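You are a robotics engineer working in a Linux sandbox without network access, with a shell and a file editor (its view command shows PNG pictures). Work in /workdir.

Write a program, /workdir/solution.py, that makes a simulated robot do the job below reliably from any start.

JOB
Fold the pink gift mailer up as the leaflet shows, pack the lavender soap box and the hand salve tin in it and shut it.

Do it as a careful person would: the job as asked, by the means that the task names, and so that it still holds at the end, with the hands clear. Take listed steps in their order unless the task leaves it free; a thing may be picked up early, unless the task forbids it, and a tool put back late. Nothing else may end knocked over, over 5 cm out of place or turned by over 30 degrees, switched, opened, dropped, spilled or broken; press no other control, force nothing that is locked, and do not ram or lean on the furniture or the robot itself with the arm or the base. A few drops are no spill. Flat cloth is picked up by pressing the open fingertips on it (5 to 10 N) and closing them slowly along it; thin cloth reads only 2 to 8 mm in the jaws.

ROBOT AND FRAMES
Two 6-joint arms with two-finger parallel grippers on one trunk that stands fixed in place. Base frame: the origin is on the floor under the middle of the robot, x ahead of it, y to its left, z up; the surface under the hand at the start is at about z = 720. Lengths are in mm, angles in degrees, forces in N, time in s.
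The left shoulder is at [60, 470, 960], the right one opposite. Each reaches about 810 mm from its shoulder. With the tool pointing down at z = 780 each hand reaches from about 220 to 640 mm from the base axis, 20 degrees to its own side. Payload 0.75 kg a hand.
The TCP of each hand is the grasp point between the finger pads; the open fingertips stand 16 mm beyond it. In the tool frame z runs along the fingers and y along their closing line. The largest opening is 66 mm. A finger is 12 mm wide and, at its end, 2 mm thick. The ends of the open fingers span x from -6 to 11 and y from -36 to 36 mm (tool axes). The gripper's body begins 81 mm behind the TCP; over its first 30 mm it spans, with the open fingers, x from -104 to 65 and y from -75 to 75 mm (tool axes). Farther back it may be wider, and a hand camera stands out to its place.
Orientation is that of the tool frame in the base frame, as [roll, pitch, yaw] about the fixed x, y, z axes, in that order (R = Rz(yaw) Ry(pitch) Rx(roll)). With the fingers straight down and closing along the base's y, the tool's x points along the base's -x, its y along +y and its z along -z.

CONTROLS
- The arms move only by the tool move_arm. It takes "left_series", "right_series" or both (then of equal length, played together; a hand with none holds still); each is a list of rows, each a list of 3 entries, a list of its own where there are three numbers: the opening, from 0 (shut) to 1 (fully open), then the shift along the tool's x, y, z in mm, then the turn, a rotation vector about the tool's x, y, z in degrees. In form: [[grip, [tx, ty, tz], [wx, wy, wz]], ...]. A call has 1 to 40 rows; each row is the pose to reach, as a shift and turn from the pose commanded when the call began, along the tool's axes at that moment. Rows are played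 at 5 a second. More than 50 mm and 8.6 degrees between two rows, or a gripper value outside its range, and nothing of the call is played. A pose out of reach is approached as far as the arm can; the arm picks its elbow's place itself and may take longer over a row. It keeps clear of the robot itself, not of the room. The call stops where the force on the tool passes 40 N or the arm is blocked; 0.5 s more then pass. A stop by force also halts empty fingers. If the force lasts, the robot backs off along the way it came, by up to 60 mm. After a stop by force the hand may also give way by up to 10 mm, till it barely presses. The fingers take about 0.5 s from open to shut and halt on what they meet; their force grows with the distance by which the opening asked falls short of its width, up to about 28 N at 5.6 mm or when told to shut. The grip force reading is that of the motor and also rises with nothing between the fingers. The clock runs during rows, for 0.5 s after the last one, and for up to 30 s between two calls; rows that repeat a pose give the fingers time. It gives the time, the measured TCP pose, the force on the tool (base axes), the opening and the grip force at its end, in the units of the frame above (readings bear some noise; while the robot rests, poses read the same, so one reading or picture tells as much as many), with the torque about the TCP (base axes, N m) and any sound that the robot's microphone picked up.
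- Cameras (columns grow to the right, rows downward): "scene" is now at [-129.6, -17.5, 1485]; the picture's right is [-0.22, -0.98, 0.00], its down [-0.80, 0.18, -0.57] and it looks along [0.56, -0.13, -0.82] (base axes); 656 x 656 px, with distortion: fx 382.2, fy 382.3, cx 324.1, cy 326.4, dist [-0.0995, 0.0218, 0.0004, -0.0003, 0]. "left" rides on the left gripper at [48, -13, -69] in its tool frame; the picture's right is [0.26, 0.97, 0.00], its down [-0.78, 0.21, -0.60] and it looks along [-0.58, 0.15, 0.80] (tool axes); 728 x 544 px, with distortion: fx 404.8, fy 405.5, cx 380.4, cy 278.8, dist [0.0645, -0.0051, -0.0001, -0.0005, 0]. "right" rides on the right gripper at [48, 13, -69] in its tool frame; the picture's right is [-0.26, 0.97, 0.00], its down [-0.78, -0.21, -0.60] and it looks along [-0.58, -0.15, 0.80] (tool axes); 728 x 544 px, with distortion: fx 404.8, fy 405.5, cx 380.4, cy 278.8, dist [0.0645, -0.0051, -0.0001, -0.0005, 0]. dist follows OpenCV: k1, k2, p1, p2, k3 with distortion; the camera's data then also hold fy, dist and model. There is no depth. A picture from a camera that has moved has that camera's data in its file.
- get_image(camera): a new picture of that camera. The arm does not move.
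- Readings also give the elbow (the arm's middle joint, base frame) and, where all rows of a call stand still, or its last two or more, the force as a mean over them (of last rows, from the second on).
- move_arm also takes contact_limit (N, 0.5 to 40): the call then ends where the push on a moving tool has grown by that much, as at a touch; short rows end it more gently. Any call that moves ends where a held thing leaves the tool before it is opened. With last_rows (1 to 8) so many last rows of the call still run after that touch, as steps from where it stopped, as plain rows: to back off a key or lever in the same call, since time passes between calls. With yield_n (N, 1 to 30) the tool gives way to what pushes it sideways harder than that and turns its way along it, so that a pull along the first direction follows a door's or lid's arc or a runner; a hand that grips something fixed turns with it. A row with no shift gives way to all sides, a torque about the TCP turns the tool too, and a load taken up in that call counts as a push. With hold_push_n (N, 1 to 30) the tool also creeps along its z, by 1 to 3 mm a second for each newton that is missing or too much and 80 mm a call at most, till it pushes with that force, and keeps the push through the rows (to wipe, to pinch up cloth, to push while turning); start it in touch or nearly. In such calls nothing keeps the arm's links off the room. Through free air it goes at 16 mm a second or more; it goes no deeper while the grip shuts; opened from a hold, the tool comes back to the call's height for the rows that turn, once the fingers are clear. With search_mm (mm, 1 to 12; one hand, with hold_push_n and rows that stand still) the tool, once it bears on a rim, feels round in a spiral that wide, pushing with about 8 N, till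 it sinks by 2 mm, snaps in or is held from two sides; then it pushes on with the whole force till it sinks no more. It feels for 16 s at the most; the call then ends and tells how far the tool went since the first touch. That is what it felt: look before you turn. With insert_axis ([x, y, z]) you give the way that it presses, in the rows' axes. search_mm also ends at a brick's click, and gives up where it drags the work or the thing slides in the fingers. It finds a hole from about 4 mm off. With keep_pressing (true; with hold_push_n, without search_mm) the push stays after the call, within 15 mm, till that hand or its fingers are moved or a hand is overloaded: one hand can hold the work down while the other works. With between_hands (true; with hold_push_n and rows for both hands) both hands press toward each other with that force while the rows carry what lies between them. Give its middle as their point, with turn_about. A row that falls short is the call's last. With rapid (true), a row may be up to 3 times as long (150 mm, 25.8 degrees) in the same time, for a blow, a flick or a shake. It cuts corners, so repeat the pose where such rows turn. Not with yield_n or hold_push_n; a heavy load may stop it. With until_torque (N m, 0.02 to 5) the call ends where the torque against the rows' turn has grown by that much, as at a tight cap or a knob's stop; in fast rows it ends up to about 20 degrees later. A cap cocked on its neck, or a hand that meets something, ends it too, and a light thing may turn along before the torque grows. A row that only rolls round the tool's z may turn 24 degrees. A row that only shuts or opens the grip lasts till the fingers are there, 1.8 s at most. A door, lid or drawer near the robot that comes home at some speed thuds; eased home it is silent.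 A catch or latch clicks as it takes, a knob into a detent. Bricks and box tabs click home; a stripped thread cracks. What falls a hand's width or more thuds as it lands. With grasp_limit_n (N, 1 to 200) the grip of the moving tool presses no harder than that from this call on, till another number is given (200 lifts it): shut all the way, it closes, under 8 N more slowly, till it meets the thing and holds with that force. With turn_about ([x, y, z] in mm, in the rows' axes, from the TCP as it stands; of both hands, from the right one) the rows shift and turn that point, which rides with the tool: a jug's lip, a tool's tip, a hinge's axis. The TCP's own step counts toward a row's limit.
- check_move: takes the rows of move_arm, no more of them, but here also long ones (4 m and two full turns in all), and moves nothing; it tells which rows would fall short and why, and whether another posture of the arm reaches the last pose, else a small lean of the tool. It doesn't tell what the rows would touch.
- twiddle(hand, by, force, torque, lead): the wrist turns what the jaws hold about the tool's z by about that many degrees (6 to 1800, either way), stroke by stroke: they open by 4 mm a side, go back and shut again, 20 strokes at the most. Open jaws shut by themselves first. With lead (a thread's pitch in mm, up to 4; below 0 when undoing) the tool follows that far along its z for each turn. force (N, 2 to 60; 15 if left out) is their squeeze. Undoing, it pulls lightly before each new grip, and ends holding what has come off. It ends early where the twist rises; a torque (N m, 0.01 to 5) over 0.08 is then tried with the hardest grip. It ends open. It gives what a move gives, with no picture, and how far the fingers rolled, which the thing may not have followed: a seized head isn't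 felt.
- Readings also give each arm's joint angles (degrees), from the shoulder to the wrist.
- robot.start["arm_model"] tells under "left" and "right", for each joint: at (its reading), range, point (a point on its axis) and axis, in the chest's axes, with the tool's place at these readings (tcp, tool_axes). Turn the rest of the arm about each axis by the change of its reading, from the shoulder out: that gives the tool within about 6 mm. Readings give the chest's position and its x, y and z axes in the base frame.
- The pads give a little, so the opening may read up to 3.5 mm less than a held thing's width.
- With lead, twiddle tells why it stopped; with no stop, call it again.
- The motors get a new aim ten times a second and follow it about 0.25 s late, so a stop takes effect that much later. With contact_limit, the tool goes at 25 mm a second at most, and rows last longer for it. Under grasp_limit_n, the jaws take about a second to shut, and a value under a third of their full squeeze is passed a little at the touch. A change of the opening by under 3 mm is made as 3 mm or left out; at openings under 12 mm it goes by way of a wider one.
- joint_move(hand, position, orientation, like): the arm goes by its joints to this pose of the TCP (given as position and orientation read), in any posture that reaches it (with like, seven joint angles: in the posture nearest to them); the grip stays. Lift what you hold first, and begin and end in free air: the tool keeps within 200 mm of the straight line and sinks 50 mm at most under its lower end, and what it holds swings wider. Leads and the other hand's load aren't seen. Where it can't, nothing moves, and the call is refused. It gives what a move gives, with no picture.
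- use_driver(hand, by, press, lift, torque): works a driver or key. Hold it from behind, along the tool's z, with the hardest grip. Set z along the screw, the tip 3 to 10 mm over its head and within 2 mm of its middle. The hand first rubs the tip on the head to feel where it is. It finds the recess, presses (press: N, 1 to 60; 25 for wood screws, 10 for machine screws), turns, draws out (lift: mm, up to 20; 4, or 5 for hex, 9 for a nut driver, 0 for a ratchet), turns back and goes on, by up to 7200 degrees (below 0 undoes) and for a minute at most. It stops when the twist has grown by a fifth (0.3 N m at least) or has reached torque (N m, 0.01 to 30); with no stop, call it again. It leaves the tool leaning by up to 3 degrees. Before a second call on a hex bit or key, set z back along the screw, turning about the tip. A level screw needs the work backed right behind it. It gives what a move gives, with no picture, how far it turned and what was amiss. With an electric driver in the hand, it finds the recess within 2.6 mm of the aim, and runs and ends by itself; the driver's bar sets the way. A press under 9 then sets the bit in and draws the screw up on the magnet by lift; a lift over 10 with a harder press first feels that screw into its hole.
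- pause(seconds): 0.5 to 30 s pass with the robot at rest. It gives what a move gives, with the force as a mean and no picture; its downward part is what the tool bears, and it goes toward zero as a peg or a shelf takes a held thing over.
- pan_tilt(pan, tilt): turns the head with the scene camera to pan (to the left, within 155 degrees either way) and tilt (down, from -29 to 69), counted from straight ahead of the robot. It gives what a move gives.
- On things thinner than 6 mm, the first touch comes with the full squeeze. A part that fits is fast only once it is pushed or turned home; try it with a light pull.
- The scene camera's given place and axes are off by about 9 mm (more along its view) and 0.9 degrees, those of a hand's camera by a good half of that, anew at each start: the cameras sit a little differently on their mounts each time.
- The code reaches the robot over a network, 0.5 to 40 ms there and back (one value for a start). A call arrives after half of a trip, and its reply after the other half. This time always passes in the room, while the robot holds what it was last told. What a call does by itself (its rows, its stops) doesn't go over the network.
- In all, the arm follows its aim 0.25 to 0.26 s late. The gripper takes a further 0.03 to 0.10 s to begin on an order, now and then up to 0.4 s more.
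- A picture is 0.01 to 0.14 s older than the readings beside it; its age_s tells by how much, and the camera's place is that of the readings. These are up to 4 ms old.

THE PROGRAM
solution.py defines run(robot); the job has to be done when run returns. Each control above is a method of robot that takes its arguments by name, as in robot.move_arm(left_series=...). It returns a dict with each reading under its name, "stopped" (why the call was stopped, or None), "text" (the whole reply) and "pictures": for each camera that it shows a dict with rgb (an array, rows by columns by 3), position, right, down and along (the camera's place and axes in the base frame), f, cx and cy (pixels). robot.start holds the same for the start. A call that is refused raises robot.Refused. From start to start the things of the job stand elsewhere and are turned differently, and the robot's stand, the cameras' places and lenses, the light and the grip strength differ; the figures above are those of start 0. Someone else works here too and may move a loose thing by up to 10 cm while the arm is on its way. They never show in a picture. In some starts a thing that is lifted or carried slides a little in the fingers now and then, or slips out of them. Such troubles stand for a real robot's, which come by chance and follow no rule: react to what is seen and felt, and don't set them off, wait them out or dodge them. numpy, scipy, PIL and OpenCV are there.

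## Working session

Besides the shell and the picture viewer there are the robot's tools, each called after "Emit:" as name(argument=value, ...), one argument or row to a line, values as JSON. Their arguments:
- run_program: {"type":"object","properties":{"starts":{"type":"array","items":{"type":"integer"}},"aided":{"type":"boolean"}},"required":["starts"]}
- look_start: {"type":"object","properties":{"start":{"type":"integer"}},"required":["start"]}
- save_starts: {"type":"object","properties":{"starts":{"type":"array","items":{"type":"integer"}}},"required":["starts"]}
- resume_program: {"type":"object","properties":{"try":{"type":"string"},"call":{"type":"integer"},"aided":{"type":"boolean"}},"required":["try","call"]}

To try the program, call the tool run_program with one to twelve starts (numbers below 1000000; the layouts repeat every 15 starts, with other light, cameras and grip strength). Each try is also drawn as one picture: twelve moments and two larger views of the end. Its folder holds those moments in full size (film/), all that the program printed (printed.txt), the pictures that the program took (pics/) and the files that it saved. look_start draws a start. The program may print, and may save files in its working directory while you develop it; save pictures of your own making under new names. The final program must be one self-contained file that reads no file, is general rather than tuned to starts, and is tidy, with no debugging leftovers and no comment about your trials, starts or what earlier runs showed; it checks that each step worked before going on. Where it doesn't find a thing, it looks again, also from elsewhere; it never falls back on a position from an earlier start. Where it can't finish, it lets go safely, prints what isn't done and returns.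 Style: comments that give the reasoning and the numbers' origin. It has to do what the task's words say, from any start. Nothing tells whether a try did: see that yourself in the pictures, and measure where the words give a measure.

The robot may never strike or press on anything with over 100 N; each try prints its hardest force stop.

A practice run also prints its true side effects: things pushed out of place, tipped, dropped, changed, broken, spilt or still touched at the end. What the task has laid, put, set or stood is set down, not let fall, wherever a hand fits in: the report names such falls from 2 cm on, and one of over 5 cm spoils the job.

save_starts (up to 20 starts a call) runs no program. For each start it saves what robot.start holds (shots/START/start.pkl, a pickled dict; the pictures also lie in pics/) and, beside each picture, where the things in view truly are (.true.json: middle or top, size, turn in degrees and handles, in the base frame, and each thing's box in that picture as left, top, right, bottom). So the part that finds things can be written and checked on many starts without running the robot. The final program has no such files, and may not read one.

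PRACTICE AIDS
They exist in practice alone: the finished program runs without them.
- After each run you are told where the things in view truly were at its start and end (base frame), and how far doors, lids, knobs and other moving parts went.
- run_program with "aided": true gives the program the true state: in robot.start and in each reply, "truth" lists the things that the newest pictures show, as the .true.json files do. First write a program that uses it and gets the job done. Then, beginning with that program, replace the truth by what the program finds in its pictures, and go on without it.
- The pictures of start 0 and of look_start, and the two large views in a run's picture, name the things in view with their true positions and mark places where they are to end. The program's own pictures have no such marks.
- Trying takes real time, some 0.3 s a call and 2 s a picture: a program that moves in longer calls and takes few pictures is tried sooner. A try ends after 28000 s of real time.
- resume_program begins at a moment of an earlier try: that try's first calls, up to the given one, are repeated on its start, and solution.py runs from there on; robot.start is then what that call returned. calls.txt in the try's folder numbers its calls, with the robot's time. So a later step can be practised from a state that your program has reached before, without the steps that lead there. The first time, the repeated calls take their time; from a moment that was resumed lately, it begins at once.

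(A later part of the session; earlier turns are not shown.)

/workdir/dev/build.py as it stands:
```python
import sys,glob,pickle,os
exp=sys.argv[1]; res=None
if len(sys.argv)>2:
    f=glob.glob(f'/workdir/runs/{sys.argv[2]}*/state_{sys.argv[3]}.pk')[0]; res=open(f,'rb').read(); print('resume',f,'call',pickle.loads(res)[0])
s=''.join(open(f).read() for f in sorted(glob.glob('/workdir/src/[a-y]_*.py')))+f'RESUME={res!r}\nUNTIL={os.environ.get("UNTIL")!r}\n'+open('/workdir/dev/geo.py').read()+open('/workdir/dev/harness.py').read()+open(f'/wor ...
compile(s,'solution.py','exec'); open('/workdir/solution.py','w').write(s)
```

Emit:
resume_program(
  try="runs/095_start6",
  call=358,
  aided=true,
)

```text
start 6: the program ran to its end; ended at 911 s after 37 calls; force stops 0; side effects: none; picture: runs/097_start6/film.png
truly, at the start (base frame, mm): pink gift mailer middle [354.0, 16.0, 721.0], turned -121.0 degrees; lavender soap box middle [346.0, -347.0, 733.0], turned -63.0 degrees; pink gift mailer inside top [358.0, 14.0, 723.0], turned -121.0 degrees; hand salve tin middle [431.0, -310.0, 732.0], turned -67.0 degrees; pink gift mailer back wall middle [432.0, -31.0, 721.0], turned to -0.0 degrees (shut 90.0, open 0.0); pink gift mailer front wall middle [277.0, 62.0, 721.0], turned to 0.0 degrees (shut 90.0, open 0.0); pink gift mailer right outer wall middle [290.0, -91.0, 721.0], turned to -0.0 degrees (shut 90.0, open 0.0); pink gift mailer left outer wall middle [419.0, 123.0, 721.0], turned to -0.0 degrees (shut 90.0, open 0.0); bamboo gift tray middle [387.0, -329.0, 725.0], turned -67.0 degrees; pink gift mailer right back ear middle [371.0, -130.0, 721.0], turned to 0.0 degrees (shut 90.0, open 0.0); pink gift mailer right front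 ear middle [218.0, -38.0, 721.0], turned to -0.0 degrees (shut 90.0, open 0.0); pink gift mailer left back ear middle [491.0, 69.0, 721.0], turned to 0.0 degrees (shut 90.0, open 0.0); pink gift mailer left front ear middle [338.0, 161.0, 721.0], turned to -0.0 degrees (shut 90.0, open 0.0); pink gift mailer right wall top middle [272.0, -121.0, 721.0], turned to 0.0 degrees (shut 90.0, open 0.0); pink gift mailer left wall top middle [437.0, 153.0, 721.0], turned to 0.0 degrees (shut 90.0, open 0.0); pink gift mailer lid middle [508.0, -77.0, 721.0], turned to -0.0 degrees (shut 90.0, open 0.0)
truly, at the end (base frame, mm): bamboo gift tray middle [387.0, -329.0, 725.0], turned -67.0 degrees; pink gift mailer right wall top middle [394.0, -112.0, 785.0], turned to 84.2 degrees (shut 90.0, open 0.0); pink gift mailer right outer wall middle [394.0, -115.0, 753.0], turned to 89.6 degrees (shut 90.0, open 0.0); pink gift mailer right inner wall middle [394.0, -108.0, 754.0], turned to 95.2 degrees (shut 90.0, open 0.0); pink gift mailer left wall top middle [393.0, 68.0, 785.0], turned to 83.5 degrees (shut 90.0, open 0.0); pink gift mailer left outer wall middle [393.0, 72.0, 753.0], turned to 89.6 degrees (shut 90.0, open 0.0); pink gift mailer left inner wall middle [393.0, 65.0, 754.0], turned to 95.8 degrees (shut 90.0, open 0.0); pink gift mailer lid middle [394.0, -22.0, 783.0], turned to 90.3 degrees (shut 90.0, open 0.0); pink gift mailer front wall middle [334.0, -22.0, 753.0], turned to 89.2 degrees (shut 90.0, open 0.0); outer shower door middle [168.0, -645.0, 944.0], slid to 0.0 (shut 0.0, open 580.0)
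truly, parts that move: pink gift mailer back wall turns from 90 (shut) to 0 (open) degrees: -0 at the start, -0 to 91.2 on the way, 91.2 at the end; pink gift mailer front wall turns from 90 (shut) to 0 (open) degrees: 0 at the start, 0 to 90.8 on the way, 89.2 at the end; pink gift mailer right outer wall turns from 90 (shut) to 0 (open) degrees: -0 at the start, -0 to 89.6 on the way, 89.6 at the end; pink gift mailer left outer wall turns from 90 (shut) to 0 (open) degrees: -0 at the start, -0 to 90.4 on the way, 89.6 at the end; pink gift mailer right back ear turns from 90 (shut) to 0 (open) degrees: 0 at the start, 0 to 0 on the way, 0 at the end; pink gift mailer right front ear turns from 90 (shut) to 0 (open) degrees: -0 at the start, -0 to -0 on the way, -0 at the end; pink gift mailer left back ear turns from 90 (shut) to 0 (open) degrees: 0 at the start, 0 to 0 on the way, 0 at the end; pink gift mailer left front ear turns from 90 (shut) to 0 (open) degrees: -0 at the start, -0 to 90 on the way, 89.5 at the end
```

```bash
cd /workdir && cat runs/097_start6/log.txt | cut -c1-200
```

```text
   see [393.9 -14.5 -89.4] 0.88 {'back': 90, 'tuck': 60, 'lid': 61} err [ 0.7  1.  -0.1]
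   lid 55
   press left h -3.4 slant -0.3 F [-3.4  3.3 16.8]
   see [394.5 -15.1 -89.6] 0.89 {'back': 90} err [ 0.5  0.6 -0. ]
[374] pinched: F=91 B=90 lid=55 tuck=56 lfe=90 rO=90 rT=84 rI=95 lO=90 lT=84 lI=96 rW=91 lW=90 | off [ 0.8 -0.5] -0.1 | r miss [-0 -2 -1] F [ 5 -3 3] w 2 f+/tuck:-1 f-/tuck:-0
[375] bent: B=89 lid=-13 | off [ 1. -0.3] 0.1 | r miss [ 0 -1 1] F [ 2 -4 2] w 2 f+/tuck:-0 f-/tuck:-1
MARK flaps call 379 t 858.4
[381] lid 48: B=91 lid=47 tuck=58 | off [ 1. -0.5] -0.1 | r miss [-1 -1 -0] F [-4 4 -0] w 66 f+/lid:0 | l miss [-1 -1 -1] F [-2 -3 17] w 64 f+/left outer:-1 f-/left outer:-1 f+/left top:-1 f-/left top
[382] tuck 118: B=89 lid=51 tuck=118 | off [1.4 0.2] 0.2 | r miss [-0 1 4] F [ 1 -4 4] w 36 f-/tuck:0
[383] in: lid=70 tuck=113 | off [1.4 0.6] 0.2 | r miss [1 2 1] F [ 1 -4 6] w 52 f+/lid:1 f-/tuck:-0
[384] 78: B=91 lid=75 tuck=101 | off [1.4 0.6] 0.2 | r miss [2 4 1] F [-2 2 3] w 58 f+/lid:0
[386] press: F=89 lid=89 tuck=91 | off [1.4 0.6] 0.2 | r miss [3 5 0] F [-0 1 3] w 66 f+/lid:0
   see [395.8 -16.8 -89.3] 0.93 {'back': 90, 'tuck': 90, 'lid': 93} err [0.6 0.1 0.1]
   lid 90
[394] DONE shutting the lid: lid=90 tuck=89 | off [ 0.3 -0.8] -0.4
MARK shut call 394 t 906.3
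```

```bash
cd /workdir && python3 dev/build.py e40
```

```text
(no output)
```

Emit:
run_program(
  starts=[2,23,24,25,26,27,28,29],
  aided=true,
)

```text
start 2: the program ran to its end; ended at 814 s after 359 calls; force stops 0; side effects: none; picture: runs/098_start2/film.png
truly, at the start (base frame, mm): pink gift mailer middle [350.0, -28.0, 721.0], turned -55.0 degrees; lavender soap box middle [315.0, -350.0, 733.0], turned -93.0 degrees; pink gift mailer inside top [354.0, -26.0, 723.0], turned -55.0 degrees; hand salve tin middle [407.0, -362.0, 732.0], turned -97.0 degrees; pink gift mailer back wall middle [425.0, 24.0, 721.0], turned to -0.0 degrees (shut 90.0, open 0.0); pink gift mailer left outer wall middle [279.0, 74.0, 721.0], turned to -0.0 degrees (shut 90.0, open 0.0); pink gift mailer left back ear middle [357.0, 118.0, 721.0], turned to 0.0 degrees (shut 90.0, open 0.0); pink gift mailer front wall middle [276.0, -80.0, 721.0], turned to 0.0 degrees (shut 90.0, open 0.0); pink gift mailer left wall top middle [259.0, 103.0, 721.0], turned to 0.0 degrees (shut 90.0, open 0.0); pink gift mailer left front ear middle [211.0, 16.0, 721.0], turned to -0.0 degrees (shut 90.0, open 0.0); bamboo gift tray middle [360.0, -356.0, 725.0], turned -97.0 degrees; pink gift mailer right outer wall middle [422.0, -131.0, 721.0], turned to -0.0 degrees (shut 90.0, open 0.0); pink gift mailer lid middle [498.0, 74.0, 721.0], turned to -0.0 degrees (shut 90.0, open 0.0); pink gift mailer right back ear middle [490.0, -73.0, 721.0], turned to 0.0 degrees (shut 90.0, open 0.0); pink gift mailer left inner wall middle [239.0, 131.0, 721.0], turned to 0.0 degrees (shut 90.0, open 0.0); pink gift mailer left lid wing middle [438.0, 161.0, 721.0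], turned to 0.0 degrees (shut 90.0, open 0.0)
truly, at the end (base frame, mm): pink gift mailer middle [394.0, -14.0, 721.0], turned -89.0 degrees; pink gift mailer inside top [398.0, -14.0, 723.0], turned -89.0 degrees; bamboo gift tray middle [360.0, -356.0, 725.0], turned -97.0 degrees; pink gift mailer right wall top middle [395.0, -105.0, 785.0], turned to 81.3 degrees (shut 90.0, open 0.0); pink gift mailer right front ear middle [362.0, -105.0, 752.0], turned to 89.5 degrees (shut 90.0, open 0.0); pink gift mailer right outer wall middle [395.0, -108.0, 753.0], turned to 89.6 degrees (shut 90.0, open 0.0); pink gift mailer right lid wing middle [395.0, -96.0, 760.0], turned to 90.6 degrees (shut 90.0, open 0.0); pink gift mailer right inner wall middle [395.0, -101.0, 755.0], turned to 97.9 degrees (shut 90.0, open 0.0); pink gift mailer left wall top middle [393.0, 76.0, 785.0], turned to 83.8 degrees (shut 90.0, open 0.0); pink gift mailer right back ear middle [427.0, -104.0, 751.0], turned to 89.5 degrees (shut 90.0, open 0.0); pink gift mailer left outer wall middle [393.0, 79.0, 753.0], turned to 89.6 degrees (shut 90.0, open 0.0); pink gift mailer left lid wing middle [393.0, 68.0, 760.0], turned to 90.3 degrees (shut 90.0, open 0.0); pink gift mailer left inner wall middle [393.0, 72.0, 754.0], turned to 95.5 degrees (shut 90.0, open 0.0); pink gift mailer left back ear middle [425.0, 76.0, 751.0], turned to 89.5 degrees (shut 90.0, open 0.0); pink gift mailer lid middle [394.0, -14.0, 784.0], turned to 89.6 degrees (shut 90.0, open 0.0); pink gift mailer tuck flap middle [337.0, -15.0, 755.0], turned to 90.0 degrees (shut 90.0, open 0.0)
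truly, parts that move: pink gift mailer back wall turns from 90 (shut) to 0 (open) degrees: -0 at the start, -0 to 141.7 on the way, 91.2 at the end; pink gift mailer left outer wall turns from 90 (shut) to 0 (open) degrees: -0 at the start, -5.1 to 90.3 on the way, 89.6 at the end; pink gift mailer left back ear turns from 90 (shut) to 0 (open) degrees: 0 at the start, -11.8 to 158.4 on the way, 89.5 at the end; pink gift mailer front wall turns from 90 (shut) to 0 (open) degrees: 0 at the start, 0 to 148.7 on the way, 89.2 at the end; pink gift mailer left wall top turns from 90 (shut) to 0 (open) degrees: 0 at the start, -0.4 to 98.9 on the way, 83.8 at the end; pink gift mailer left front ear turns from 90 (shut) to 0 (open) degrees: -0 at the start, -28.7 to 165.8 on the way, 89.3 at the end; pink gift mailer right outer wall turns from 90 (shut) to 0 (open) degrees: -0 at the start, -0 to 91 on the way, 89.6 at the end; pink gift mailer lid turns from 90 (shut) to 0 (open) degrees: -0 at the start, -6.9 to 89.6 on the way, 89.6 at the end

start 23: the program ran to its end; ended at 861 s after 388 calls; force stops 0; side effects: none; picture: runs/098_start23/film.png
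truly, at the start (base frame, mm): pink gift mailer middle [353.0, 21.0, 721.0], turned -128.0 degrees; lavender soap box middle [321.0, -373.0, 733.0], turned -96.0 degrees; pink gift mailer inside top [356.0, 18.0, 723.0], turned -128.0 degrees; hand salve tin middle [412.0, -389.0, 732.0], turned -100.0 degrees; pink gift mailer back wall middle [425.0, -35.0, 721.0], turned to -0.0 degrees (shut 90.0, open 0.0); pink gift mailer front wall middle [282.0, 76.0, 721.0], turned to 0.0 degrees (shut 90.0, open 0.0); pink gift mailer right outer wall middle [276.0, -78.0, 721.0], turned to -0.0 degrees (shut 90.0, open 0.0); pink gift mailer left outer wall middle [430.0, 119.0, 721.0], turned to -0.0 degrees (shut 90.0, open 0.0); pink gift mailer right back ear middle [352.0, -126.0, 721.0], turned to 0.0 degrees (shut 90.0, open 0.0); pink gift mailer left back ear middle [495.0, 57.0, 721.0], turned to 0.0 degrees (shut 90.0, open 0.0); pink gift mailer right front ear middle [212.0, -16.0, 721.0], turned to -0.0 degrees (shut 90.0, open 0.0); pink gift mailer left front ear middle [354.0, 167.0, 721.0], turned to -0.0 degrees (shut 90.0, open 0.0); pink gift mailer right wall top middle [255.0, -105.0, 721.0], turned to 0.0 degrees (shut 90.0, open 0.0); pink gift mailer left wall top middle [452.0, 147.0, 721.0], turned to 0.0 degrees (shut 90.0, open 0.0); pink gift mailer lid middle [495.0, -90.0, 721.0], turned to -0.0 degrees (shut 90.0, open 0.0); pink gift mailer right inner wall middle [234.0, -132.0, 721.0], turned to 0.0 degrees (shut 90.0, open 0.0)
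truly, at the end (base frame, mm): pink gift mailer middle [396.0, -12.0, 721.0], turned -90.0 degrees; pink gift mailer inside top [400.0, -12.0, 723.0], turned -90.0 degrees; bamboo gift tray middle [365.0, -381.0, 725.0], turned -100.0 degrees; pink gift mailer right wall top middle [397.0, -102.0, 785.0], turned to 80.9 degrees (shut 90.0, open 0.0); pink gift mailer right front ear middle [364.0, -102.0, 752.0], turned to 89.5 degrees (shut 90.0, open 0.0); pink gift mailer right outer wall middle [397.0, -105.0, 753.0], turned to 89.6 degrees (shut 90.0, open 0.0); pink gift mailer right lid wing middle [396.0, -93.0, 761.0], turned to 91.0 degrees (shut 90.0, open 0.0); pink gift mailer left wall top middle [395.0, 78.0, 785.0], turned to 86.0 degrees (shut 90.0, open 0.0); pink gift mailer right inner wall middle [397.0, -98.0, 755.0], turned to 98.3 degrees (shut 90.0, open 0.0); pink gift mailer right back ear middle [429.0, -102.0, 751.0], turned to 89.5 degrees (shut 90.0, open 0.0); pink gift mailer left front ear middle [362.0, 78.0, 752.0], turned to 89.5 degrees (shut 90.0, open 0.0); pink gift mailer left outer wall middle [395.0, 82.0, 753.0], turned to 89.6 degrees (shut 90.0, open 0.0); pink gift mailer left lid wing middle [395.0, 70.0, 761.0], turned to 90.4 degrees (shut 90.0, open 0.0); pink gift mailer left inner wall middle [396.0, 75.0, 754.0], turned to 93.4 degrees (shut 90.0, open 0.0); pink gift mailer left back ear middle [428.0, 78.0, 751.0], turned to 89.5 degrees (shut 90.0, open 0.0); pink gift mailer lid middle [396.0, -12.0, 784.0], turned to 88.8 degrees (shut 90.0, open 0.0)
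truly, parts that move: pink gift mailer back wall turns from 90 (shut) to 0 (open) degrees: -0 at the start, -0 to 140.6 on the way, 91.2 at the end; pink gift mailer front wall turns from 90 (shut) to 0 (open) degrees: 0 at the start, 0 to 148.3 on the way, 89.2 at the end; pink gift mailer right outer wall turns from 90 (shut) to 0 (open) degrees: -0 at the start, -0 to 91 on the way, 89.6 at the end; pink gift mailer left outer wall turns from 90 (shut) to 0 (open) degrees: -0 at the start, -2.5 to 89.9 on the way, 89.6 at the end; pink gift mailer right back ear turns from 90 (shut) to 0 (open) degrees: 0 at the start, -43.8 to 156.2 on the way, 89.5 at the end; pink gift mailer left back ear turns from 90 (shut) to 0 (open) degrees: 0 at the start, -9.4 to 159.3 on the way, 89.5 at the end; pink gift mailer right front ear turns from 90 (shut) to 0 (open) degrees: -0 at the start, -27.8 to 158.9 on the way, 89.5 at the end; pink gift mailer left front ear turns from 90 (shut) to 0 (open) degrees: -0 at the start, -27.8 to 161.7 on the way, 89.5 at the end

start 24: the program ran to its end; ended at 818 s after 362 calls; force stops 0; side effects: none; picture: runs/098_start24/film.png
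truly, at the start (base frame, mm): pink gift mailer middle [304.0, -26.0, 721.0], turned -100.0 degrees; lavender soap box middle [317.0, -348.0, 733.0], turned -84.0 degrees; pink gift mailer inside top [308.0, -27.0, 723.0], turned -100.0 degrees; hand salve tin middle [410.0, -345.0, 732.0], turned -88.0 degrees; pink gift mailer back wall middle [394.0, -43.0, 721.0], turned to -0.0 degrees (shut 90.0, open 0.0); pink gift mailer left back ear middle [413.0, 72.0, 721.0], turned to 0.0 degrees (shut 90.0, open 0.0); pink gift mailer left outer wall middle [327.0, 97.0, 721.0], turned to -0.0 degrees (shut 90.0, open 0.0); pink gift mailer left wall top middle [333.0, 131.0, 721.0], turned to 0.0 degrees (shut 90.0, open 0.0); pink gift mailer front wall middle [216.0, -10.0, 721.0], turned to 0.0 degrees (shut 90.0, open 0.0); outer shower door middle [168.0, -645.0, 944.0], slid to 0.0 (shut 0.0, open 580.0); pink gift mailer lid middle [481.0, -59.0, 721.0], turned to -0.0 degrees (shut 90.0, open 0.0); pink gift mailer left front ear middle [238.0, 104.0, 721.0], turned to -0.0 degrees (shut 90.0, open 0.0); pink gift mailer left lid wing middle [501.0, 45.0, 721.0], turned to 0.0 degrees (shut 90.0, open 0.0); pink gift mailer left inner wall middle [340.0, 165.0, 721.0], turned to 0.0 degrees (shut 90.0, open 0.0); bamboo gift tray middle [362.0, -347.0, 725.0], turned -88.0 degrees; pink gift mailer right back ear middle [371.0, -157.0, 721.0], turned to 0.0 degrees (shut 90.0, open 0.0)
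truly, at the end (base frame, mm): pink gift mailer middle [393.0, -14.0, 721.0], turned -89.0 degrees; pink gift mailer inside top [397.0, -14.0, 723.0], turned -89.0 degrees; bamboo gift tray middle [362.0, -347.0, 725.0], turned -88.0 degrees; pink gift mailer right wall top middle [394.0, -104.0, 785.0], turned to 80.7 degrees (shut 90.0, open 0.0); pink gift mailer right front ear middle [361.0, -105.0, 752.0], turned to 89.5 degrees (shut 90.0, open 0.0); pink gift mailer right outer wall middle [394.0, -108.0, 753.0], turned to 89.6 degrees (shut 90.0, open 0.0); pink gift mailer left wall top middle [392.0, 76.0, 785.0], turned to 85.9 degrees (shut 90.0, open 0.0); pink gift mailer right inner wall middle [394.0, -101.0, 755.0], turned to 98.5 degrees (shut 90.0, open 0.0); pink gift mailer right lid wing middle [394.0, -96.0, 759.0], turned to 91.0 degrees (shut 90.0, open 0.0); pink gift mailer right back ear middle [426.0, -104.0, 751.0], turned to 89.5 degrees (shut 90.0, open 0.0); pink gift mailer left front ear middle [359.0, 76.0, 752.0], turned to 89.5 degrees (shut 90.0, open 0.0); pink gift mailer left outer wall middle [392.0, 79.0, 753.0], turned to 89.6 degrees (shut 90.0, open 0.0); pink gift mailer left inner wall middle [392.0, 72.0, 754.0], turned to 93.5 degrees (shut 90.0, open 0.0); pink gift mailer left lid wing middle [393.0, 67.0, 759.0], turned to 90.9 degrees (shut 90.0, open 0.0); pink gift mailer left back ear middle [424.0, 76.0, 751.0], turned to 89.5 degrees (shut 90.0, open 0.0); pink gift mailer lid middle [393.0, -14.0, 782.0], turned to 90.9 degrees (shut 90.0, open 0.0)
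truly, parts that move: pink gift mailer back wall turns from 90 (shut) to 0 (open) degrees: -0 at the start, -0 to 140.1 on the way, 91.2 at the end; pink gift mailer left back ear turns from 90 (shut) to 0 (open) degrees: 0 at the start, -8.5 to 158.8 on the way, 89.5 at the end; pink gift mailer left outer wall turns from 90 (shut) to 0 (open) degrees: -0 at the start, -3.5 to 90.2 on the way, 89.6 at the end; pink gift mailer left wall top turns from 90 (shut) to 0 (open) degrees: 0 at the start, -0.5 to 99.2 on the way, 85.9 at the end; pink gift mailer front wall turns from 90 (shut) to 0 (open) degrees: 0 at the start, 0 to 150.6 on the way, 89.2 at the end; outer shower door slides from 0 (shut) to 580 (open) mm: 0 at the start, 0 to 0 on the way, 0 at the end; pink gift mailer lid turns from 90 (shut) to 0 (open) degrees: -0 at the start, -5.5 to 90.9 on the way, 90.9 at the end; pink gift mailer left front ear turns from 90 (shut) to 0 (open) degrees: -0 at the start, -36.3 to 167.3 on the way, 89.5 at the end

start 25: the program ran to its end; ended at 880 s after 395 calls; force stops 0; side effects: none; picture: runs/098_start25/film.png
truly, at the start (base frame, mm): pink gift mailer middle [335.0, 12.0, 721.0], turned -65.0 degrees; lavender soap box middle [337.0, -379.0, 733.0], turned -92.0 degrees; pink gift mailer inside top [338.0, 14.0, 723.0], turned -65.0 degrees; hand salve tin middle [430.0, -389.0, 732.0], turned -96.0 degrees; pink gift mailer back wall middle [417.0, 50.0, 721.0], turned to -0.0 degrees (shut 90.0, open 0.0); pink gift mailer front wall middle [253.0, -26.0, 721.0], turned to 0.0 degrees (shut 90.0, open 0.0); pink gift mailer right outer wall middle [387.0, -101.0, 721.0], turned to -0.0 degrees (shut 90.0, open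 0.0); pink gift mailer left outer wall middle [282.0, 126.0, 721.0], turned to -0.0 degrees (shut 90.0, open 0.0); pink gift mailer right back ear middle [464.0, -56.0, 721.0], turned to 0.0 degrees (shut 90.0, open 0.0); pink gift mailer left back ear middle [367.0, 155.0, 721.0], turned to 0.0 degrees (shut 90.0, open 0.0); pink gift mailer right front ear middle [303.0, -131.0, 721.0], turned to -0.0 degrees (shut 90.0, open 0.0); pink gift mailer right wall top middle [402.0, -133.0, 721.0], turned to 0.0 degrees (shut 90.0, open 0.0); pink gift mailer lid middle [498.0, 88.0, 721.0], turned to -0.0 degrees (shut 90.0, open 0.0); pink gift mailer left wall top middle [268.0, 157.0, 721.0], turned to 0.0 degrees (shut 90.0, open 0.0); pink gift mailer right inner wall middle [416.0, -164.0, 721.0], turned to 0.0 degrees (shut 90.0, open 0.0); pink gift mailer right lid wing middle [542.0, -8.0, 721.0], turned to 0.0 degrees (shut 90.0, open 0.0)
truly, at the end (base frame, mm): pink gift mailer middle [380.0, -16.0, 721.0], turned -90.0 degrees; pink gift mailer inside top [384.0, -16.0, 723.0], turned -90.0 degrees; bamboo gift tray middle [382.0, -384.0, 725.0], turned -96.0 degrees; pink gift mailer right wall top middle [381.0, -106.0, 785.0], turned to 79.6 degrees (shut 90.0, open 0.0); pink gift mailer right front ear middle [347.0, -107.0, 752.0], turned to 89.5 degrees (shut 90.0, open 0.0); pink gift mailer right outer wall middle [381.0, -110.0, 753.0], turned to 89.7 degrees (shut 90.0, open 0.0); pink gift mailer right inner wall middle [381.0, -103.0, 755.0], turned to 99.7 degrees (shut 90.0, open 0.0); pink gift mailer right lid wing middle [381.0, -98.0, 759.0], turned to 90.8 degrees (shut 90.0, open 0.0); pink gift mailer left wall top middle [380.0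, 74.0, 785.0], turned to 87.7 degrees (shut 90.0, open 0.0); pink gift mailer right back ear middle [413.0, -106.0, 751.0], turned to 89.5 degrees (shut 90.0, open 0.0); pink gift mailer left outer wall middle [380.0, 77.0, 753.0], turned to 89.6 degrees (shut 90.0, open 0.0); pink gift mailer left inner wall middle [380.0, 70.0, 754.0], turned to 91.6 degrees (shut 90.0, open 0.0); pink gift mailer left lid wing middle [381.0, 66.0, 759.0], turned to 90.3 degrees (shut 90.0, open 0.0); pink gift mailer left back ear middle [412.0, 74.0, 751.0], turned to 89.5 degrees (shut 90.0, open 0.0); pink gift mailer lid middle [381.0, -16.0, 782.0], turned to 91.1 degrees (shut 90.0, open 0.0); pink gift mailer front wall middle [321.0, -17.0, 753.0], turned to 89.2 degrees (shut 90.0, open 0.0)
truly, parts that move: pink gift mailer back wall turns from 90 (shut) to 0 (open) degrees: -0 at the start, -0 to 141.8 on the way, 91.2 at the end; pink gift mailer front wall turns from 90 (shut) to 0 (open) degrees: 0 at the start, 0 to 147.7 on the way, 89.2 at the end; pink gift mailer right outer wall turns from 90 (shut) to 0 (open) degrees: -0 at the start, -0 to 90.6 on the way, 89.7 at the end; pink gift mailer left outer wall turns from 90 (shut) to 0 (open) degrees: -0 at the start, -2.8 to 90.4 on the way, 89.6 at the end; pink gift mailer right back ear turns from 90 (shut) to 0 (open) degrees: 0 at the start, -44.6 to 153.8 on the way, 89.5 at the end; pink gift mailer left back ear turns from 90 (shut) to 0 (open) degrees: 0 at the start, -12.1 to 159.5 on the way, 89.5 at the end; pink gift mailer right front ear turns from 90 (shut) to 0 (open) degrees: -0 at the start, -26.9 to 159.3 on the way, 89.5 at the end; pink gift mailer right wall top turns from 90 (shut) to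 0 (open) degrees: 0 at the start, -0.1 to 92.5 on the way, 79.6 at the end
RETRY 339 the fingers missed the left wing

start 26: the program ran to its end; ended at 825 s after 362 calls; force stops 0; side effects: none; picture: runs/098_start26/film.png
truly, at the start (base frame, mm): pink gift mailer middle [308.0, -51.0, 721.0], turned -116.0 degrees; lavender soap box middle [306.0, -375.0, 733.0], turned -84.0 degrees; pink gift mailer inside top [312.0, -52.0, 723.0], turned -116.0 degrees; hand salve tin middle [399.0, -371.0, 732.0], turned -88.0 degrees; outer shower door middle [168.0, -645.0, 944.0], slid to 0.0 (shut 0.0, open 580.0); pink gift mailer front wall middle [227.0, -11.0, 721.0], turned to 0.0 degrees (shut 90.0, open 0.0); pink gift mailer left front ear middle [278.0, 93.0, 721.0], turned to -0.0 degrees (shut 90.0, open 0.0); pink gift mailer left outer wall middle [362.0, 62.0, 721.0], turned to -0.0 degrees (shut 90.0, open 0.0); pink gift mailer back wall middle [390.0, -90.0, 721.0], turned to -0.0 degrees (shut 90.0, open 0.0); pink gift mailer left wall top middle [378.0, 93.0, 721.0], turned to 0.0 degrees (shut 90.0, open 0.0); pink gift mailer left back ear middle [439.0, 15.0, 721.0], turned to 0.0 degrees (shut 90.0, open 0.0); bamboo gift tray middle [351.0, -373.0, 725.0], turned -88.0 degrees; pink gift mailer right outer wall middle [254.0, -163.0, 721.0], turned to -0.0 degrees (shut 90.0, open 0.0); pink gift mailer left inner wall middle [392.0, 124.0, 721.0], turned to 0.0 degrees (shut 90.0, open 0.0); pink gift mailer right back ear middle [338.0, -194.0, 721.0], turned to 0.0 degrees (shut 90.0, open 0.0); pink gift mailer right wall top middle [238.0, -195.0, 721.0], turned to 0.0 degrees (shut 90.0, open 0.0)
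truly, at the end (base frame, mm): pink gift mailer middle [389.0, -11.0, 721.0], turned -90.0 degrees; pink gift mailer inside top [393.0, -11.0, 723.0], turned -90.0 degrees; hand salve tin middle [398.0, -43.0, 731.0], turned -56.0 degrees; bamboo gift tray middle [351.0, -373.0, 725.0], turned -88.0 degrees; pink gift mailer right wall top middle [389.0, -102.0, 785.0], turned to 83.6 degrees (shut 90.0, open 0.0); pink gift mailer right front ear middle [356.0, -102.0, 752.0], turned to 89.5 degrees (shut 90.0, open 0.0); pink gift mailer left wall top middle [388.0, 79.0, 785.0], turned to 86.4 degrees (shut 90.0, open 0.0); pink gift mailer right outer wall middle [389.0, -105.0, 753.0], turned to 89.6 degrees (shut 90.0, open 0.0); pink gift mailer right inner wall middle [389.0, -98.0, 754.0], turned to 95.7 degrees (shut 90.0, open 0.0); pink gift mailer right lid wing middle [390.0, -93.0, 759.0], turned to 90.7 degrees (shut 90.0, open 0.0); pink gift mailer right back ear middle [421.0, -101.0, 751.0], turned to 89.5 degrees (shut 90.0, open 0.0); pink gift mailer left front ear middle [355.0, 79.0, 752.0], turned to 89.5 degrees (shut 90.0, open 0.0); pink gift mailer left outer wall middle [388.0, 82.0, 753.0], turned to 89.6 degrees (shut 90.0, open 0.0); pink gift mailer left inner wall middle [388.0, 75.0, 754.0], turned to 93.0 degrees (shut 90.0, open 0.0); pink gift mailer left lid wing middle [389.0, 70.0, 759.0], turned to 90.5 degrees (shut 90.0, open 0.0); pink gift mailer left back ear middle [420.0, 79.0, 751.0], turned to 89.5 degrees (shut 90.0, open 0.0)
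truly, parts that move: outer shower door slides from 0 (shut) to 580 (open) mm: 0 at the start, 0 to 0 on the way, 0 at the end; pink gift mailer front wall turns from 90 (shut) to 0 (open) degrees: 0 at the start, 0 to 149.1 on the way, 89.2 at the end; pink gift mailer left front ear turns from 90 (shut) to 0 (open) degrees: -0 at the start, -30.3 to 164.2 on the way, 89.5 at the end; pink gift mailer left outer wall turns from 90 (shut) to 0 (open) degrees: -0 at the start, -6.2 to 90.4 on the way, 89.6 at the end; pink gift mailer back wall turns from 90 (shut) to 0 (open) degrees: -0 at the start, -0 to 140.9 on the way, 91.2 at the end; pink gift mailer left wall top turns from 90 (shut) to 0 (open) degrees: 0 at the start, -0.4 to 99.1 on the way, 86.4 at the end; pink gift mailer left back ear turns from 90 (shut) to 0 (open) degrees: 0 at the start, -10.2 to 160.1 on the way, 89.5 at the end; pink gift mailer right outer wall turns from 90 (shut) to 0 (open) degrees: -0 at the start, -0 to 90.6 on the way, 89.6 at the end

start 27: the program ran to its end; ended at 835 s after 360 calls; force stops 0; side effects: none; picture: runs/098_start27/film.png
truly, at the start (base frame, mm): pink gift mailer middle [321.0, -16.0, 721.0], turned -89.0 degrees; lavender soap box middle [329.0, -363.0, 733.0], turned -86.0 degrees; pink gift mailer inside top [325.0, -16.0, 723.0], turned -89.0 degrees; hand salve tin middle [422.0, -363.0, 732.0], turned -90.0 degrees; pink gift mailer back wall middle [411.0, -15.0, 721.0], turned to -0.0 degrees (shut 90.0, open 0.0); pink gift mailer left outer wall middle [319.0, 109.0, 721.0], turned to -0.0 degrees (shut 90.0, open 0.0); pink gift mailer left back ear middle [408.0, 101.0, 721.0], turned to 0.0 degrees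 (shut 90.0, open 0.0); pink gift mailer front wall middle [231.0, -18.0, 721.0], turned to 0.0 degrees (shut 90.0, open 0.0); pink gift mailer right outer wall middle [322.0, -141.0, 721.0], turned to -0.0 degrees (shut 90.0, open 0.0); pink gift mailer right back ear middle [411.0, -131.0, 721.0], turned to 0.0 degrees (shut 90.0, open 0.0); pink gift mailer left wall top middle [319.0, 144.0, 721.0], turned to 0.0 degrees (shut 90.0, open 0.0); pink gift mailer lid middle [500.0, -14.0, 721.0], turned to -0.0 degrees (shut 90.0, open 0.0); pink gift mailer left front ear middle [230.0, 99.0, 721.0], turned to -0.0 degrees (shut 90.0, open 0.0); pink gift mailer right front ear middle [233.0, -134.0, 721.0], turned to -0.0 degrees (shut 90.0, open 0.0); pink gift mailer left lid wing middle [499.0, 91.0, 721.0], turned to 0.0 degrees (shut 90.0, open 0.0); pink gift mailer right wall top middle [323.0, -176.0, 721.0], turned to 0.0 degrees (shut 90.0, open 0.0)
truly, at the end (base frame, mm): pink gift mailer middle [389.0, -11.0, 721.0], turned -88.0 degrees; pink gift mailer inside top [393.0, -10.0, 723.0], turned -88.0 degrees; bamboo gift tray middle [374.0, -363.0, 725.0], turned -90.0 degrees; pink gift mailer right wall top middle [392.0, -101.0, 785.0], turned to 86.3 degrees (shut 90.0, open 0.0); pink gift mailer right front ear middle [359.0, -102.0, 752.0], turned to 89.5 degrees (shut 90.0, open 0.0); pink gift mailer right outer wall middle [392.0, -104.0, 753.0], turned to 89.6 degrees (shut 90.0, open 0.0); pink gift mailer left wall top middle [387.0, 80.0, 785.0], turned to 85.9 degrees (shut 90.0, open 0.0); pink gift mailer right inner wall middle [392.0, -97.0, 754.0], turned to 93.0 degrees (shut 90.0, open 0.0); pink gift mailer right lid wing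 middle [392.0, -92.0, 759.0], turned to 91.7 degrees (shut 90.0, open 0.0); pink gift mailer right back ear middle [424.0, -100.0, 751.0], turned to 89.5 degrees (shut 90.0, open 0.0); pink gift mailer left outer wall middle [387.0, 83.0, 753.0], turned to 89.6 degrees (shut 90.0, open 0.0); pink gift mailer left inner wall middle [387.0, 76.0, 754.0], turned to 93.5 degrees (shut 90.0, open 0.0); pink gift mailer left lid wing middle [388.0, 71.0, 759.0], turned to 90.4 degrees (shut 90.0, open 0.0); pink gift mailer left back ear middle [419.0, 80.0, 751.0], turned to 89.5 degrees (shut 90.0, open 0.0); pink gift mailer lid middle [390.0, -11.0, 782.0], turned to 91.1 degrees (shut 90.0, open 0.0); pink gift mailer front wall middle [330.0, -12.0, 753.0], turned to 89.2 degrees (shut 90.0, open 0.0)
truly, parts that move: pink gift mailer back wall turns from 90 (shut) to 0 (open) degrees: -0 at the start, -0 to 143.3 on the way, 91.2 at the end; pink gift mailer left outer wall turns from 90 (shut) to 0 (open) degrees: -0 at the start, -6.2 to 90.2 on the way, 89.6 at the end; pink gift mailer left back ear turns from 90 (shut) to 0 (open) degrees: 0 at the start, -15.8 to 157.9 on the way, 89.5 at the end; pink gift mailer front wall turns from 90 (shut) to 0 (open) degrees: 0 at the start, 0 to 139.9 on the way, 89.2 at the end; pink gift mailer right outer wall turns from 90 (shut) to 0 (open) degrees: -0 at the start, -0 to 91.9 on the way, 89.6 at the end; pink gift mailer right back ear turns from 90 (shut) to 0 (open) degrees: 0 at the start, -46.2 to 155.4 on the way, 89.5 at the end; pink gift mailer left wall top turns from 90 (shut) to 0 (open) degrees: 0 at the start, -0.5 to 99.4 on the way, 85.9 at the end; pink gift mailer lid turns from 90 (shut) to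 0 (open) degrees: -0 at the start, -1.6 to 91.1 on the way, 91.1 at the end

start 28: the program ran to its end; ended at 834 s after 365 calls; force stops 0; side effects: none; picture: runs/098_start28/film.png
truly, at the start (base frame, mm): pink gift mailer middle [311.0, -41.0, 721.0], turned -69.0 degrees; lavender soap box middle [307.0, -368.0, 733.0], turned -77.0 degrees; pink gift mailer inside top [315.0, -40.0, 723.0], turned -69.0 degrees; hand salve tin middle [399.0, -354.0, 732.0], turned -81.0 degrees; bamboo gift tray middle [352.0, -361.0, 725.0], turned -81.0 degrees; pink gift mailer front wall middle [227.0, -74.0, 721.0], turned to 0.0 degrees (shut 90.0, open 0.0); pink gift mailer left outer wall middle [266.0, 75.0, 721.0], turned to -0.0 degrees (shut 90.0, open 0.0); pink gift mailer back wall middle [395.0, -9.0, 721.0], turned to -0.0 degrees (shut 90.0, open 0.0); pink gift mailer left wall top middle [253.0, 108.0, 721.0], turned to 0.0 degrees (shut 90.0, open 0.0); pink gift mailer left back ear middle [352.0, 99.0, 721.0], turned to 0.0 degrees (shut 90.0, open 0.0); pink gift mailer right outer wall middle [356.0, -158.0, 721.0], turned to -0.0 degrees (shut 90.0, open 0.0); pink gift mailer right inner wall middle [381.0, -222.0, 721.0], turned to 0.0 degrees (shut 90.0, open 0.0); pink gift mailer right front ear middle [269.0, -182.0, 721.0], turned to -0.0 degrees (shut 90.0, open 0.0); pink gift mailer left inner wall middle [241.0, 140.0, 721.0], turned to 0.0 degrees (shut 90.0, open 0.0); pink gift mailer right back ear middle [436.0, -118.0, 721.0], turned to 0.0 degrees (shut 90.0, open 0.0); pink gift mailer right wall top middle [368.0, -190.0, 721.0], turned to 0.0 degrees (shut 90.0, open 0.0)
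truly, at the end (base frame, mm): pink gift mailer middle [390.0, -11.0, 721.0], turned -92.0 degrees; pink gift mailer inside top [394.0, -12.0, 723.0], turned -92.0 degrees; bamboo gift tray middle [352.0, -361.0, 725.0], turned -81.0 degrees; pink gift mailer right wall top middle [387.0, -102.0, 785.0], turned to 87.8 degrees (shut 90.0, open 0.0); pink gift mailer right outer wall middle [387.0, -105.0, 753.0], turned to 89.6 degrees (shut 90.0, open 0.0); pink gift mailer right front ear middle [354.0, -100.0, 752.0], turned to 89.5 degrees (shut 90.0, open 0.0); pink gift mailer right inner wall middle [387.0, -98.0, 754.0], turned to 91.6 degrees (shut 90.0, open 0.0); pink gift mailer right lid wing middle [388.0, -93.0, 759.0], turned to 90.7 degrees (shut 90.0, open 0.0); pink gift mailer left wall top middle [393.0, 79.0, 785.0], turned to 86.0 degrees (shut 90.0, open 0.0); pink gift mailer right back ear middle [419.0, -103.0, 751.0], turned to 89.5 degrees (shut 90.0, open 0.0); pink gift mailer left outer wall middle [394.0, 82.0, 753.0], turned to 89.6 degrees (shut 90.0, open 0.0); pink gift mailer left inner wall middle [393.0, 75.0, 754.0], turned to 93.4 degrees (shut 90.0, open 0.0); pink gift mailer left lid wing middle [394.0, 70.0, 759.0], turned to 90.5 degrees (shut 90.0, open 0.0); pink gift mailer left back ear middle [425.0, 78.0, 751.0], turned to 89.5 degrees (shut 90.0, open 0.0); pink gift mailer lid middle [391.0, -11.0, 782.0], turned to 91.1 degrees (shut 90.0, open 0.0); pink gift mailer front wall middle [331.0, -9.0, 753.0], turned to 89.2 degrees (shut 90.0, open 0.0)
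truly, parts that move: pink gift mailer front wall turns from 90 (shut) to 0 (open) degrees: 0 at the start, 0 to 147.6 on the way, 89.2 at the end; pink gift mailer left outer wall turns from 90 (shut) to 0 (open) degrees: -0 at the start, -5.6 to 90.4 on the way, 89.6 at the end; pink gift mailer back wall turns from 90 (shut) to 0 (open) degrees: -0 at the start, -0 to 142.4 on the way, 91.2 at the end; pink gift mailer left wall top turns from 90 (shut) to 0 (open) degrees: 0 at the start, -0.5 to 99.1 on the way, 86 at the end; pink gift mailer left back ear turns from 90 (shut) to 0 (open) degrees: 0 at the start, -13.3 to 158.1 on the way, 89.5 at the end; pink gift mailer right outer wall turns from 90 (shut) to 0 (open) degrees: -0 at the start, -0.1 to 90.4 on the way, 89.6 at the end; pink gift mailer right inner wall turns from 90 (shut) to 0 (open) degrees: 0 at the start, 0 to 108.8 on the way, 91.6 at the end; pink gift mailer right front ear turns from 90 (shut) to 0 (open) degrees: -0 at the start, -26.6 to 160 on the way, 89.5 at the end

start 29: the program ran to its end; ended at 778 s after 351 calls; force stops 0; side effects: none; picture: runs/098_start29/film.png
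truly, at the start (base frame, mm): pink gift mailer middle [345.0, -11.0, 721.0], turned -117.0 degrees; lavender soap box middle [314.0, -383.0, 733.0], turned -86.0 degrees; pink gift mailer inside top [349.0, -12.0, 723.0], turned -117.0 degrees; hand salve tin middle [407.0, -383.0, 732.0], turned -90.0 degrees; pink gift mailer front wall middle [265.0, 31.0, 721.0], turned to 0.0 degrees (shut 90.0, open 0.0); pink gift mailer right outer wall middle [288.0, -122.0, 721.0], turned to -0.0 degrees (shut 90.0, open 0.0); pink gift mailer right wall top middle [272.0, -153.0, 721.0], turned to 0.0 degrees (shut 90.0, open 0.0); pink gift mailer back wall middle [426.0, -52.0, 721.0], turned to -0.0 degrees (shut 90.0, open 0.0); pink gift mailer right back ear middle [371.0, -155.0, 721.0], turned to 0.0 degrees (shut 90.0, open 0.0); pink gift mailer right inner wall middle [256.0, -183.0, 721.0], turned to 0.0 degrees (shut 90.0, open 0.0); pink gift mailer left front ear middle [319.0, 134.0, 721.0], turned to -0.0 degrees (shut 90.0, open 0.0); pink gift mailer left outer wall middle [402.0, 101.0, 721.0], turned to -0.0 degrees (shut 90.0, open 0.0); bamboo gift tray middle [359.0, -383.0, 725.0], turned -90.0 degrees; pink gift mailer left back ear middle [478.0, 52.0, 721.0], turned to 0.0 degrees (shut 90.0, open 0.0); pink gift mailer left wall top middle [418.0, 132.0, 721.0], turned to 0.0 degrees (shut 90.0, open 0.0); pink gift mailer lid middle [505.0, -93.0, 721.0], turned to -0.0 degrees (shut 90.0, open 0.0)
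truly, at the end (base frame, mm): pink gift mailer middle [372.0, 11.0, 721.0], turned -105.0 degrees; lavender soap box middle [314.0, -383.0, 733.0], turned -86.0 degrees; pink gift mailer inside top [376.0, 10.0, 723.0], turned -105.0 degrees; hand salve tin middle [407.0, -383.0, 732.0], turned -90.0 degrees; pink gift mailer left inner wall middle [422.0, 199.0, 723.0], turned to 0.4 degrees (shut 90.0, open 0.0); pink gift mailer left wall top middle [413.0, 165.0, 722.0], turned to 0.4 degrees (shut 90.0, open 0.0); pink gift mailer left lid wing middle [480.0, 91.0, 840.0], turned to 0.0 degrees (shut 90.0, open 0.0); pink gift mailer left front ear middle [364.0, 109.0, 752.0], turned to 83.5 degrees (shut 90.0, open 0.0); pink gift mailer left outer wall middle [404.0, 132.0, 722.0], turned to 0.6 degrees (shut 90.0, open 0.0); pink gift mailer left back ear middle [434.0, 95.0, 755.0], turned to 73.6 degrees (shut 90.0, open 0.0); pink gift mailer right lid wing middle [423.0, -112.0, 840.0], turned to 5.3 degrees (shut 90.0, open 0.0); bamboo gift tray middle [359.0, -383.0, 725.0], turned -90.0 degrees; pink gift mailer right wall top middle [337.0, -120.0, 772.0], turned to 33.2 degrees (shut 90.0, open 0.0); pink gift mailer right inner wall middle [344.0, -93.0, 787.0], turned to 75.8 degrees (shut 90.0, open 0.0); pink gift mailer lid middle [452.0, -10.0, 839.0], turned to -7.6 degrees (shut 90.0, open 0.0); pink gift mailer front wall middle [315.0, 26.0, 753.0], turned to 89.5 degrees (shut 90.0, open 0.0)
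truly, parts that move: pink gift mailer front wall turns from 90 (shut) to 0 (open) degrees: 0 at the start, 0 to 150.7 on the way, 89.5 at the end; pink gift mailer right outer wall turns from 90 (shut) to 0 (open) degrees: -0 at the start, -0 to 90.5 on the way, 48.3 at the end; pink gift mailer right wall top turns from 90 (shut) to 0 (open) degrees: 0 at the start, -1 to 97.7 on the way, 33.2 at the end; pink gift mailer back wall turns from 90 (shut) to 0 (open) degrees: -0 at the start, -0 to 142.2 on the way, 90 at the end; pink gift mailer right back ear turns from 90 (shut) to 0 (open) degrees: 0 at the start, -45.9 to 155.8 on the way, 86.6 at the end; pink gift mailer right inner wall turns from 90 (shut) to 0 (open) degrees: 0 at the start, 0 to 138.9 on the way, 75.8 at the end; pink gift mailer left front ear turns from 90 (shut) to 0 (open) degrees: -0 at the start, -36.9 to 164.6 on the way, 83.5 at the end; pink gift mailer left outer wall turns from 90 (shut) to 0 (open) degrees: -0 at the start, -3.8 to 2.9 on the way, 0.6 at the end
RETRY 221 the right wall does not stand
RETRY 271 the right wall does not stand
RETRY 311 the right wall does not stand
RETRY 351 the right wall does not stand
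STOP the right wall does not stand
```

```bash
cd /workdir; sed -n '/MARK lears/,/MARK fail2/p' runs/098_start29/log.txt | cut -c1-210
```

```text
MARK lears call 164 t 356.9
   see [406.5  14.5 -90.1] 0.89 {'back': 76, 'right outer': 0, 'right top': 0, 'right inner': 0} err [-0.  -0.3 -0.2]
   see [406.8  14.8 -90.1] 0.87 {'back': 76} err [ 0.4 -0.1 -0.2]
   nip heel -0.3 slant -0.0
[177] nipped: | off [-0.4 -0.4] 0.2 | r miss [ 0 -1 -0] F [ 1 0 11] w 66 f-/right outer:-0 f-/right top:-0 f+/right inner:-1 f+/table:0
[178] tilted: rbe=80 rT=13 rI=20 | off [-0.4 -0.4] 0.2 | r miss [-0 -1 -0] F [10 -5 20] w 65 f-/right back ear:-6 f-/right front ear:-8 f-/right outer:-1 f-/right top:-1 f+/right inner:-2
   see [405.5  14.6 -90.1] 0.88 {'back': 75} err [ 0.1 -0.3 -0.1]
[191] under: F=83 rbe=78 rT=8 rI=17 | off [-0.9 0.5] 0.3 | r miss [ 2 -0 0] F [ 4 1 -2] w 0 f+/right inner:-2
[193] bent: rbe=98 rO=90 rT=59 rI=22 | off [-0.9 0.5] 0.3 | r miss [-2 -3 -1] F [ 1 1 10] w 31 f-/right outer:0 f+/right inner:-1
[194] astride: rI=18 | off [-0.9 0.5] 0.3 | r miss [-2 -3 -2] F [2 0 4] w 31 f-/right outer:1 f+/right inner:-1
[198] ear held: F=92 rbe=97 lfe=90 rT=56 rI=16 | off [-1.5 0.5] 0.1 | l miss [-1 -2 1] F [-4 -5 9] w 3 f+/left front ear:1 f-/left front ear:-1
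[202] ear held: B=90 rbe=90 lfe=84 lbe=71 rT=55 | off [-1.2 1.4] -0.5 | l miss [-5 3 -0] F [-1 3 7] w 3 f+/left back ear:0 f-/left back ear:-0 f-/left front ear:1
   see [407.   16.5 -90.5] 0.90 {'back': 90} err [0.2 0.7 0.1]
[204] ridge: rO=88 rT=79 rI=13 | off [ 0.2 -0.2] 0.0 | r miss [ 1 -3 -1] F [13 -7 27] w 33 f-/right front ear:-0 f-/right outer:0 f+/right inner:-1
   MSG 205 stopped in row 15 (right hand): the held thing left the tool; the commanded pose is now the measured one
[208] curl 22: F=91 B=91 lfe=87 lbe=72 rT=98 rI=58 | off [-0.6 0.9] 1.2 | r miss [-2 0 1] F [ 2 -2 3] w 29 f-/right front ear:-4 f-/right outer:-0 f+/right inner:0
MARK curlright call 208 t 465.5
[210] squeezed: lbe=70 rO=90 rT=70 rI=110 lO=2 | off [ 3.1 -0.9] 1.4 tilt 3 z 726.0 | r miss [ 1 -1 1] F [-2 0 -2] w 8 f-/right back ear:1 f-/right front ear:-6 f-/right outer:-2 f-/right top:-1
MARK sqright call 210 t 469.3
[212] slid: lfe=85 lO=1 | off [ 2.9 -3.1] 0.7 | r miss [ 2 -3 -3] F [ 3 -1 10] w 9 f-/right front ear:-4 f-/right outer:-1 f+/right inner:0
[215] seated: F=90 B=92 rbe=88 rO=51 rT=50 rI=69 | off [ 3.2 -2.8] 0.9 | r miss [ 1 0 -1] F [ 1 2 15] w 0 f+/right inner:0 f-/right inner:-1
   see [403.2   4.8 -87.4] 0.91 {'back': 84, 'right outer': 50, 'right top': 52, 'right inner': 63} err [0.7 0.  0.1]
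RETRY 221 the right wall does not stand [('roll_side', 1391), ('check', 57)]
[221] failed: B=83 rI=63 | off [-0. -0.7] -0.1
MARK fail1 call 221 t 494.7
   see [402.9   4.8 -87.5] 0.90 {'back': 83, 'right outer': 51, 'right top': 51, 'right inner': 63} err [ 0.4  0.  -0. ]
   see [402.6   5.  -87.3] 0.92 {'back': 83} err [ 0.3 -0.1  0.1]
[236] bent: F=89 B=80 rbe=91 rO=90 rI=61 | off [-0.1 -0.3] -0.1 | r miss [ 1 -0 -2] F [ 4 -2 3] w 40 f-/right outer:-0
[237] astride: rbe=88 rO=84 rT=57 | off [-0.6 -0.5] -0.1 | r miss [ 3 1 -6] F [-1 1 -1] w 30 f-/right outer:0 f+/right top:1 f+/right inner:-0
[241] ear held: F=92 lfe=92 rO=83 rT=55 | off [-1.7 3.6] 0.7 | l miss [ 0 -3 -0] F [-3 -2 6] w 3 f+/left front ear:1 f-/left front ear:-0
[245] ear held: F=90 B=92 rbe=89 lfe=84 lbe=77 rO=80 | off [-5.6 -7.2] -6.0 | l miss [-2 3 -0] F [1 2 7] w 3 f+/left back ear:0 f-/left back ear:-0 f-/left front ear:-7
   see [395.6  10.  -93.2] 0.83 {'back': 91} err [ 0.4 -0.2  0.1]
[247] ridge: rT=48 rI=74 | off [-0.2 -1.4] -0.7 | r miss [ 7 7 -4] F [ 3 3 20] w 33 f+/right top:1 f+/right inner:-1
   MSG 248 stopped in row 21 (right hand): the held thing left the tool; the commanded pose is now the measured one
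   MSG 251 stopped in row 4 (right hand): the held thing left the tool; the commanded pose is now the measured one
[253] curl 22: B=90 lbe=78 rO=88 rT=66 rI=91 | off [-0.4 -1.4] -0.2 | r miss [-1 3 2] F [ 1 -1 2] w 29 f-/right front ear:-2 f-/right outer:-0 f+/right inner:1
MARK curlright call 253 t 562.5
   MSG 254 stopped in row 6 (right hand): the held thing left the tool; the commanded pose is now the measured one
   MSG 257 stopped in row 3 (right hand): the held thing left the tool; the commanded pose is now the measured one
[260] squeezed: lfe=82 lbe=77 rO=90 rT=69 rI=111 | off [ 1.3 -5.3] -1.4 tilt 1 z 723.0 | r miss [ 1 -2 -1] F [-3 1 -2] w 8 f-/right front ear:-4 f-/right outer:-2 f-/right top:-0 f+/right inner:0
MARK sqright call 260 t 570.6
[262] slid: F=91 lfe=82 | off [ 1.5 -6.1] -1.6 | r miss [ 1 -2 -2] F [ 2 -1 10] w 9 f-/right front ear:-3 f-/right outer:-1 f+/right inner:1
[265] seated: rbe=87 rO=50 rT=52 rI=68 | off [ 1.6 -6.3] -1.4 | r miss [ 1 -1 -1] F [-1 2 14] w 0 f+/right inner:0 f-/right inner:-0
   see [388.9   7.1 -94.2] 0.93 {'back': 83, 'right outer': 50, 'right top': 51, 'right inner': 65} err [-0.4 -0.5 -0.4]
RETRY 271 the right wall does not stand [('roll_side', 1391), ('check', 57)]
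[271] failed: F=89 B=82 lid=-1 lfe=83 rI=65 | off [-0.5 0.4] 0.4
MARK fail2 call 271 t 595.7
```

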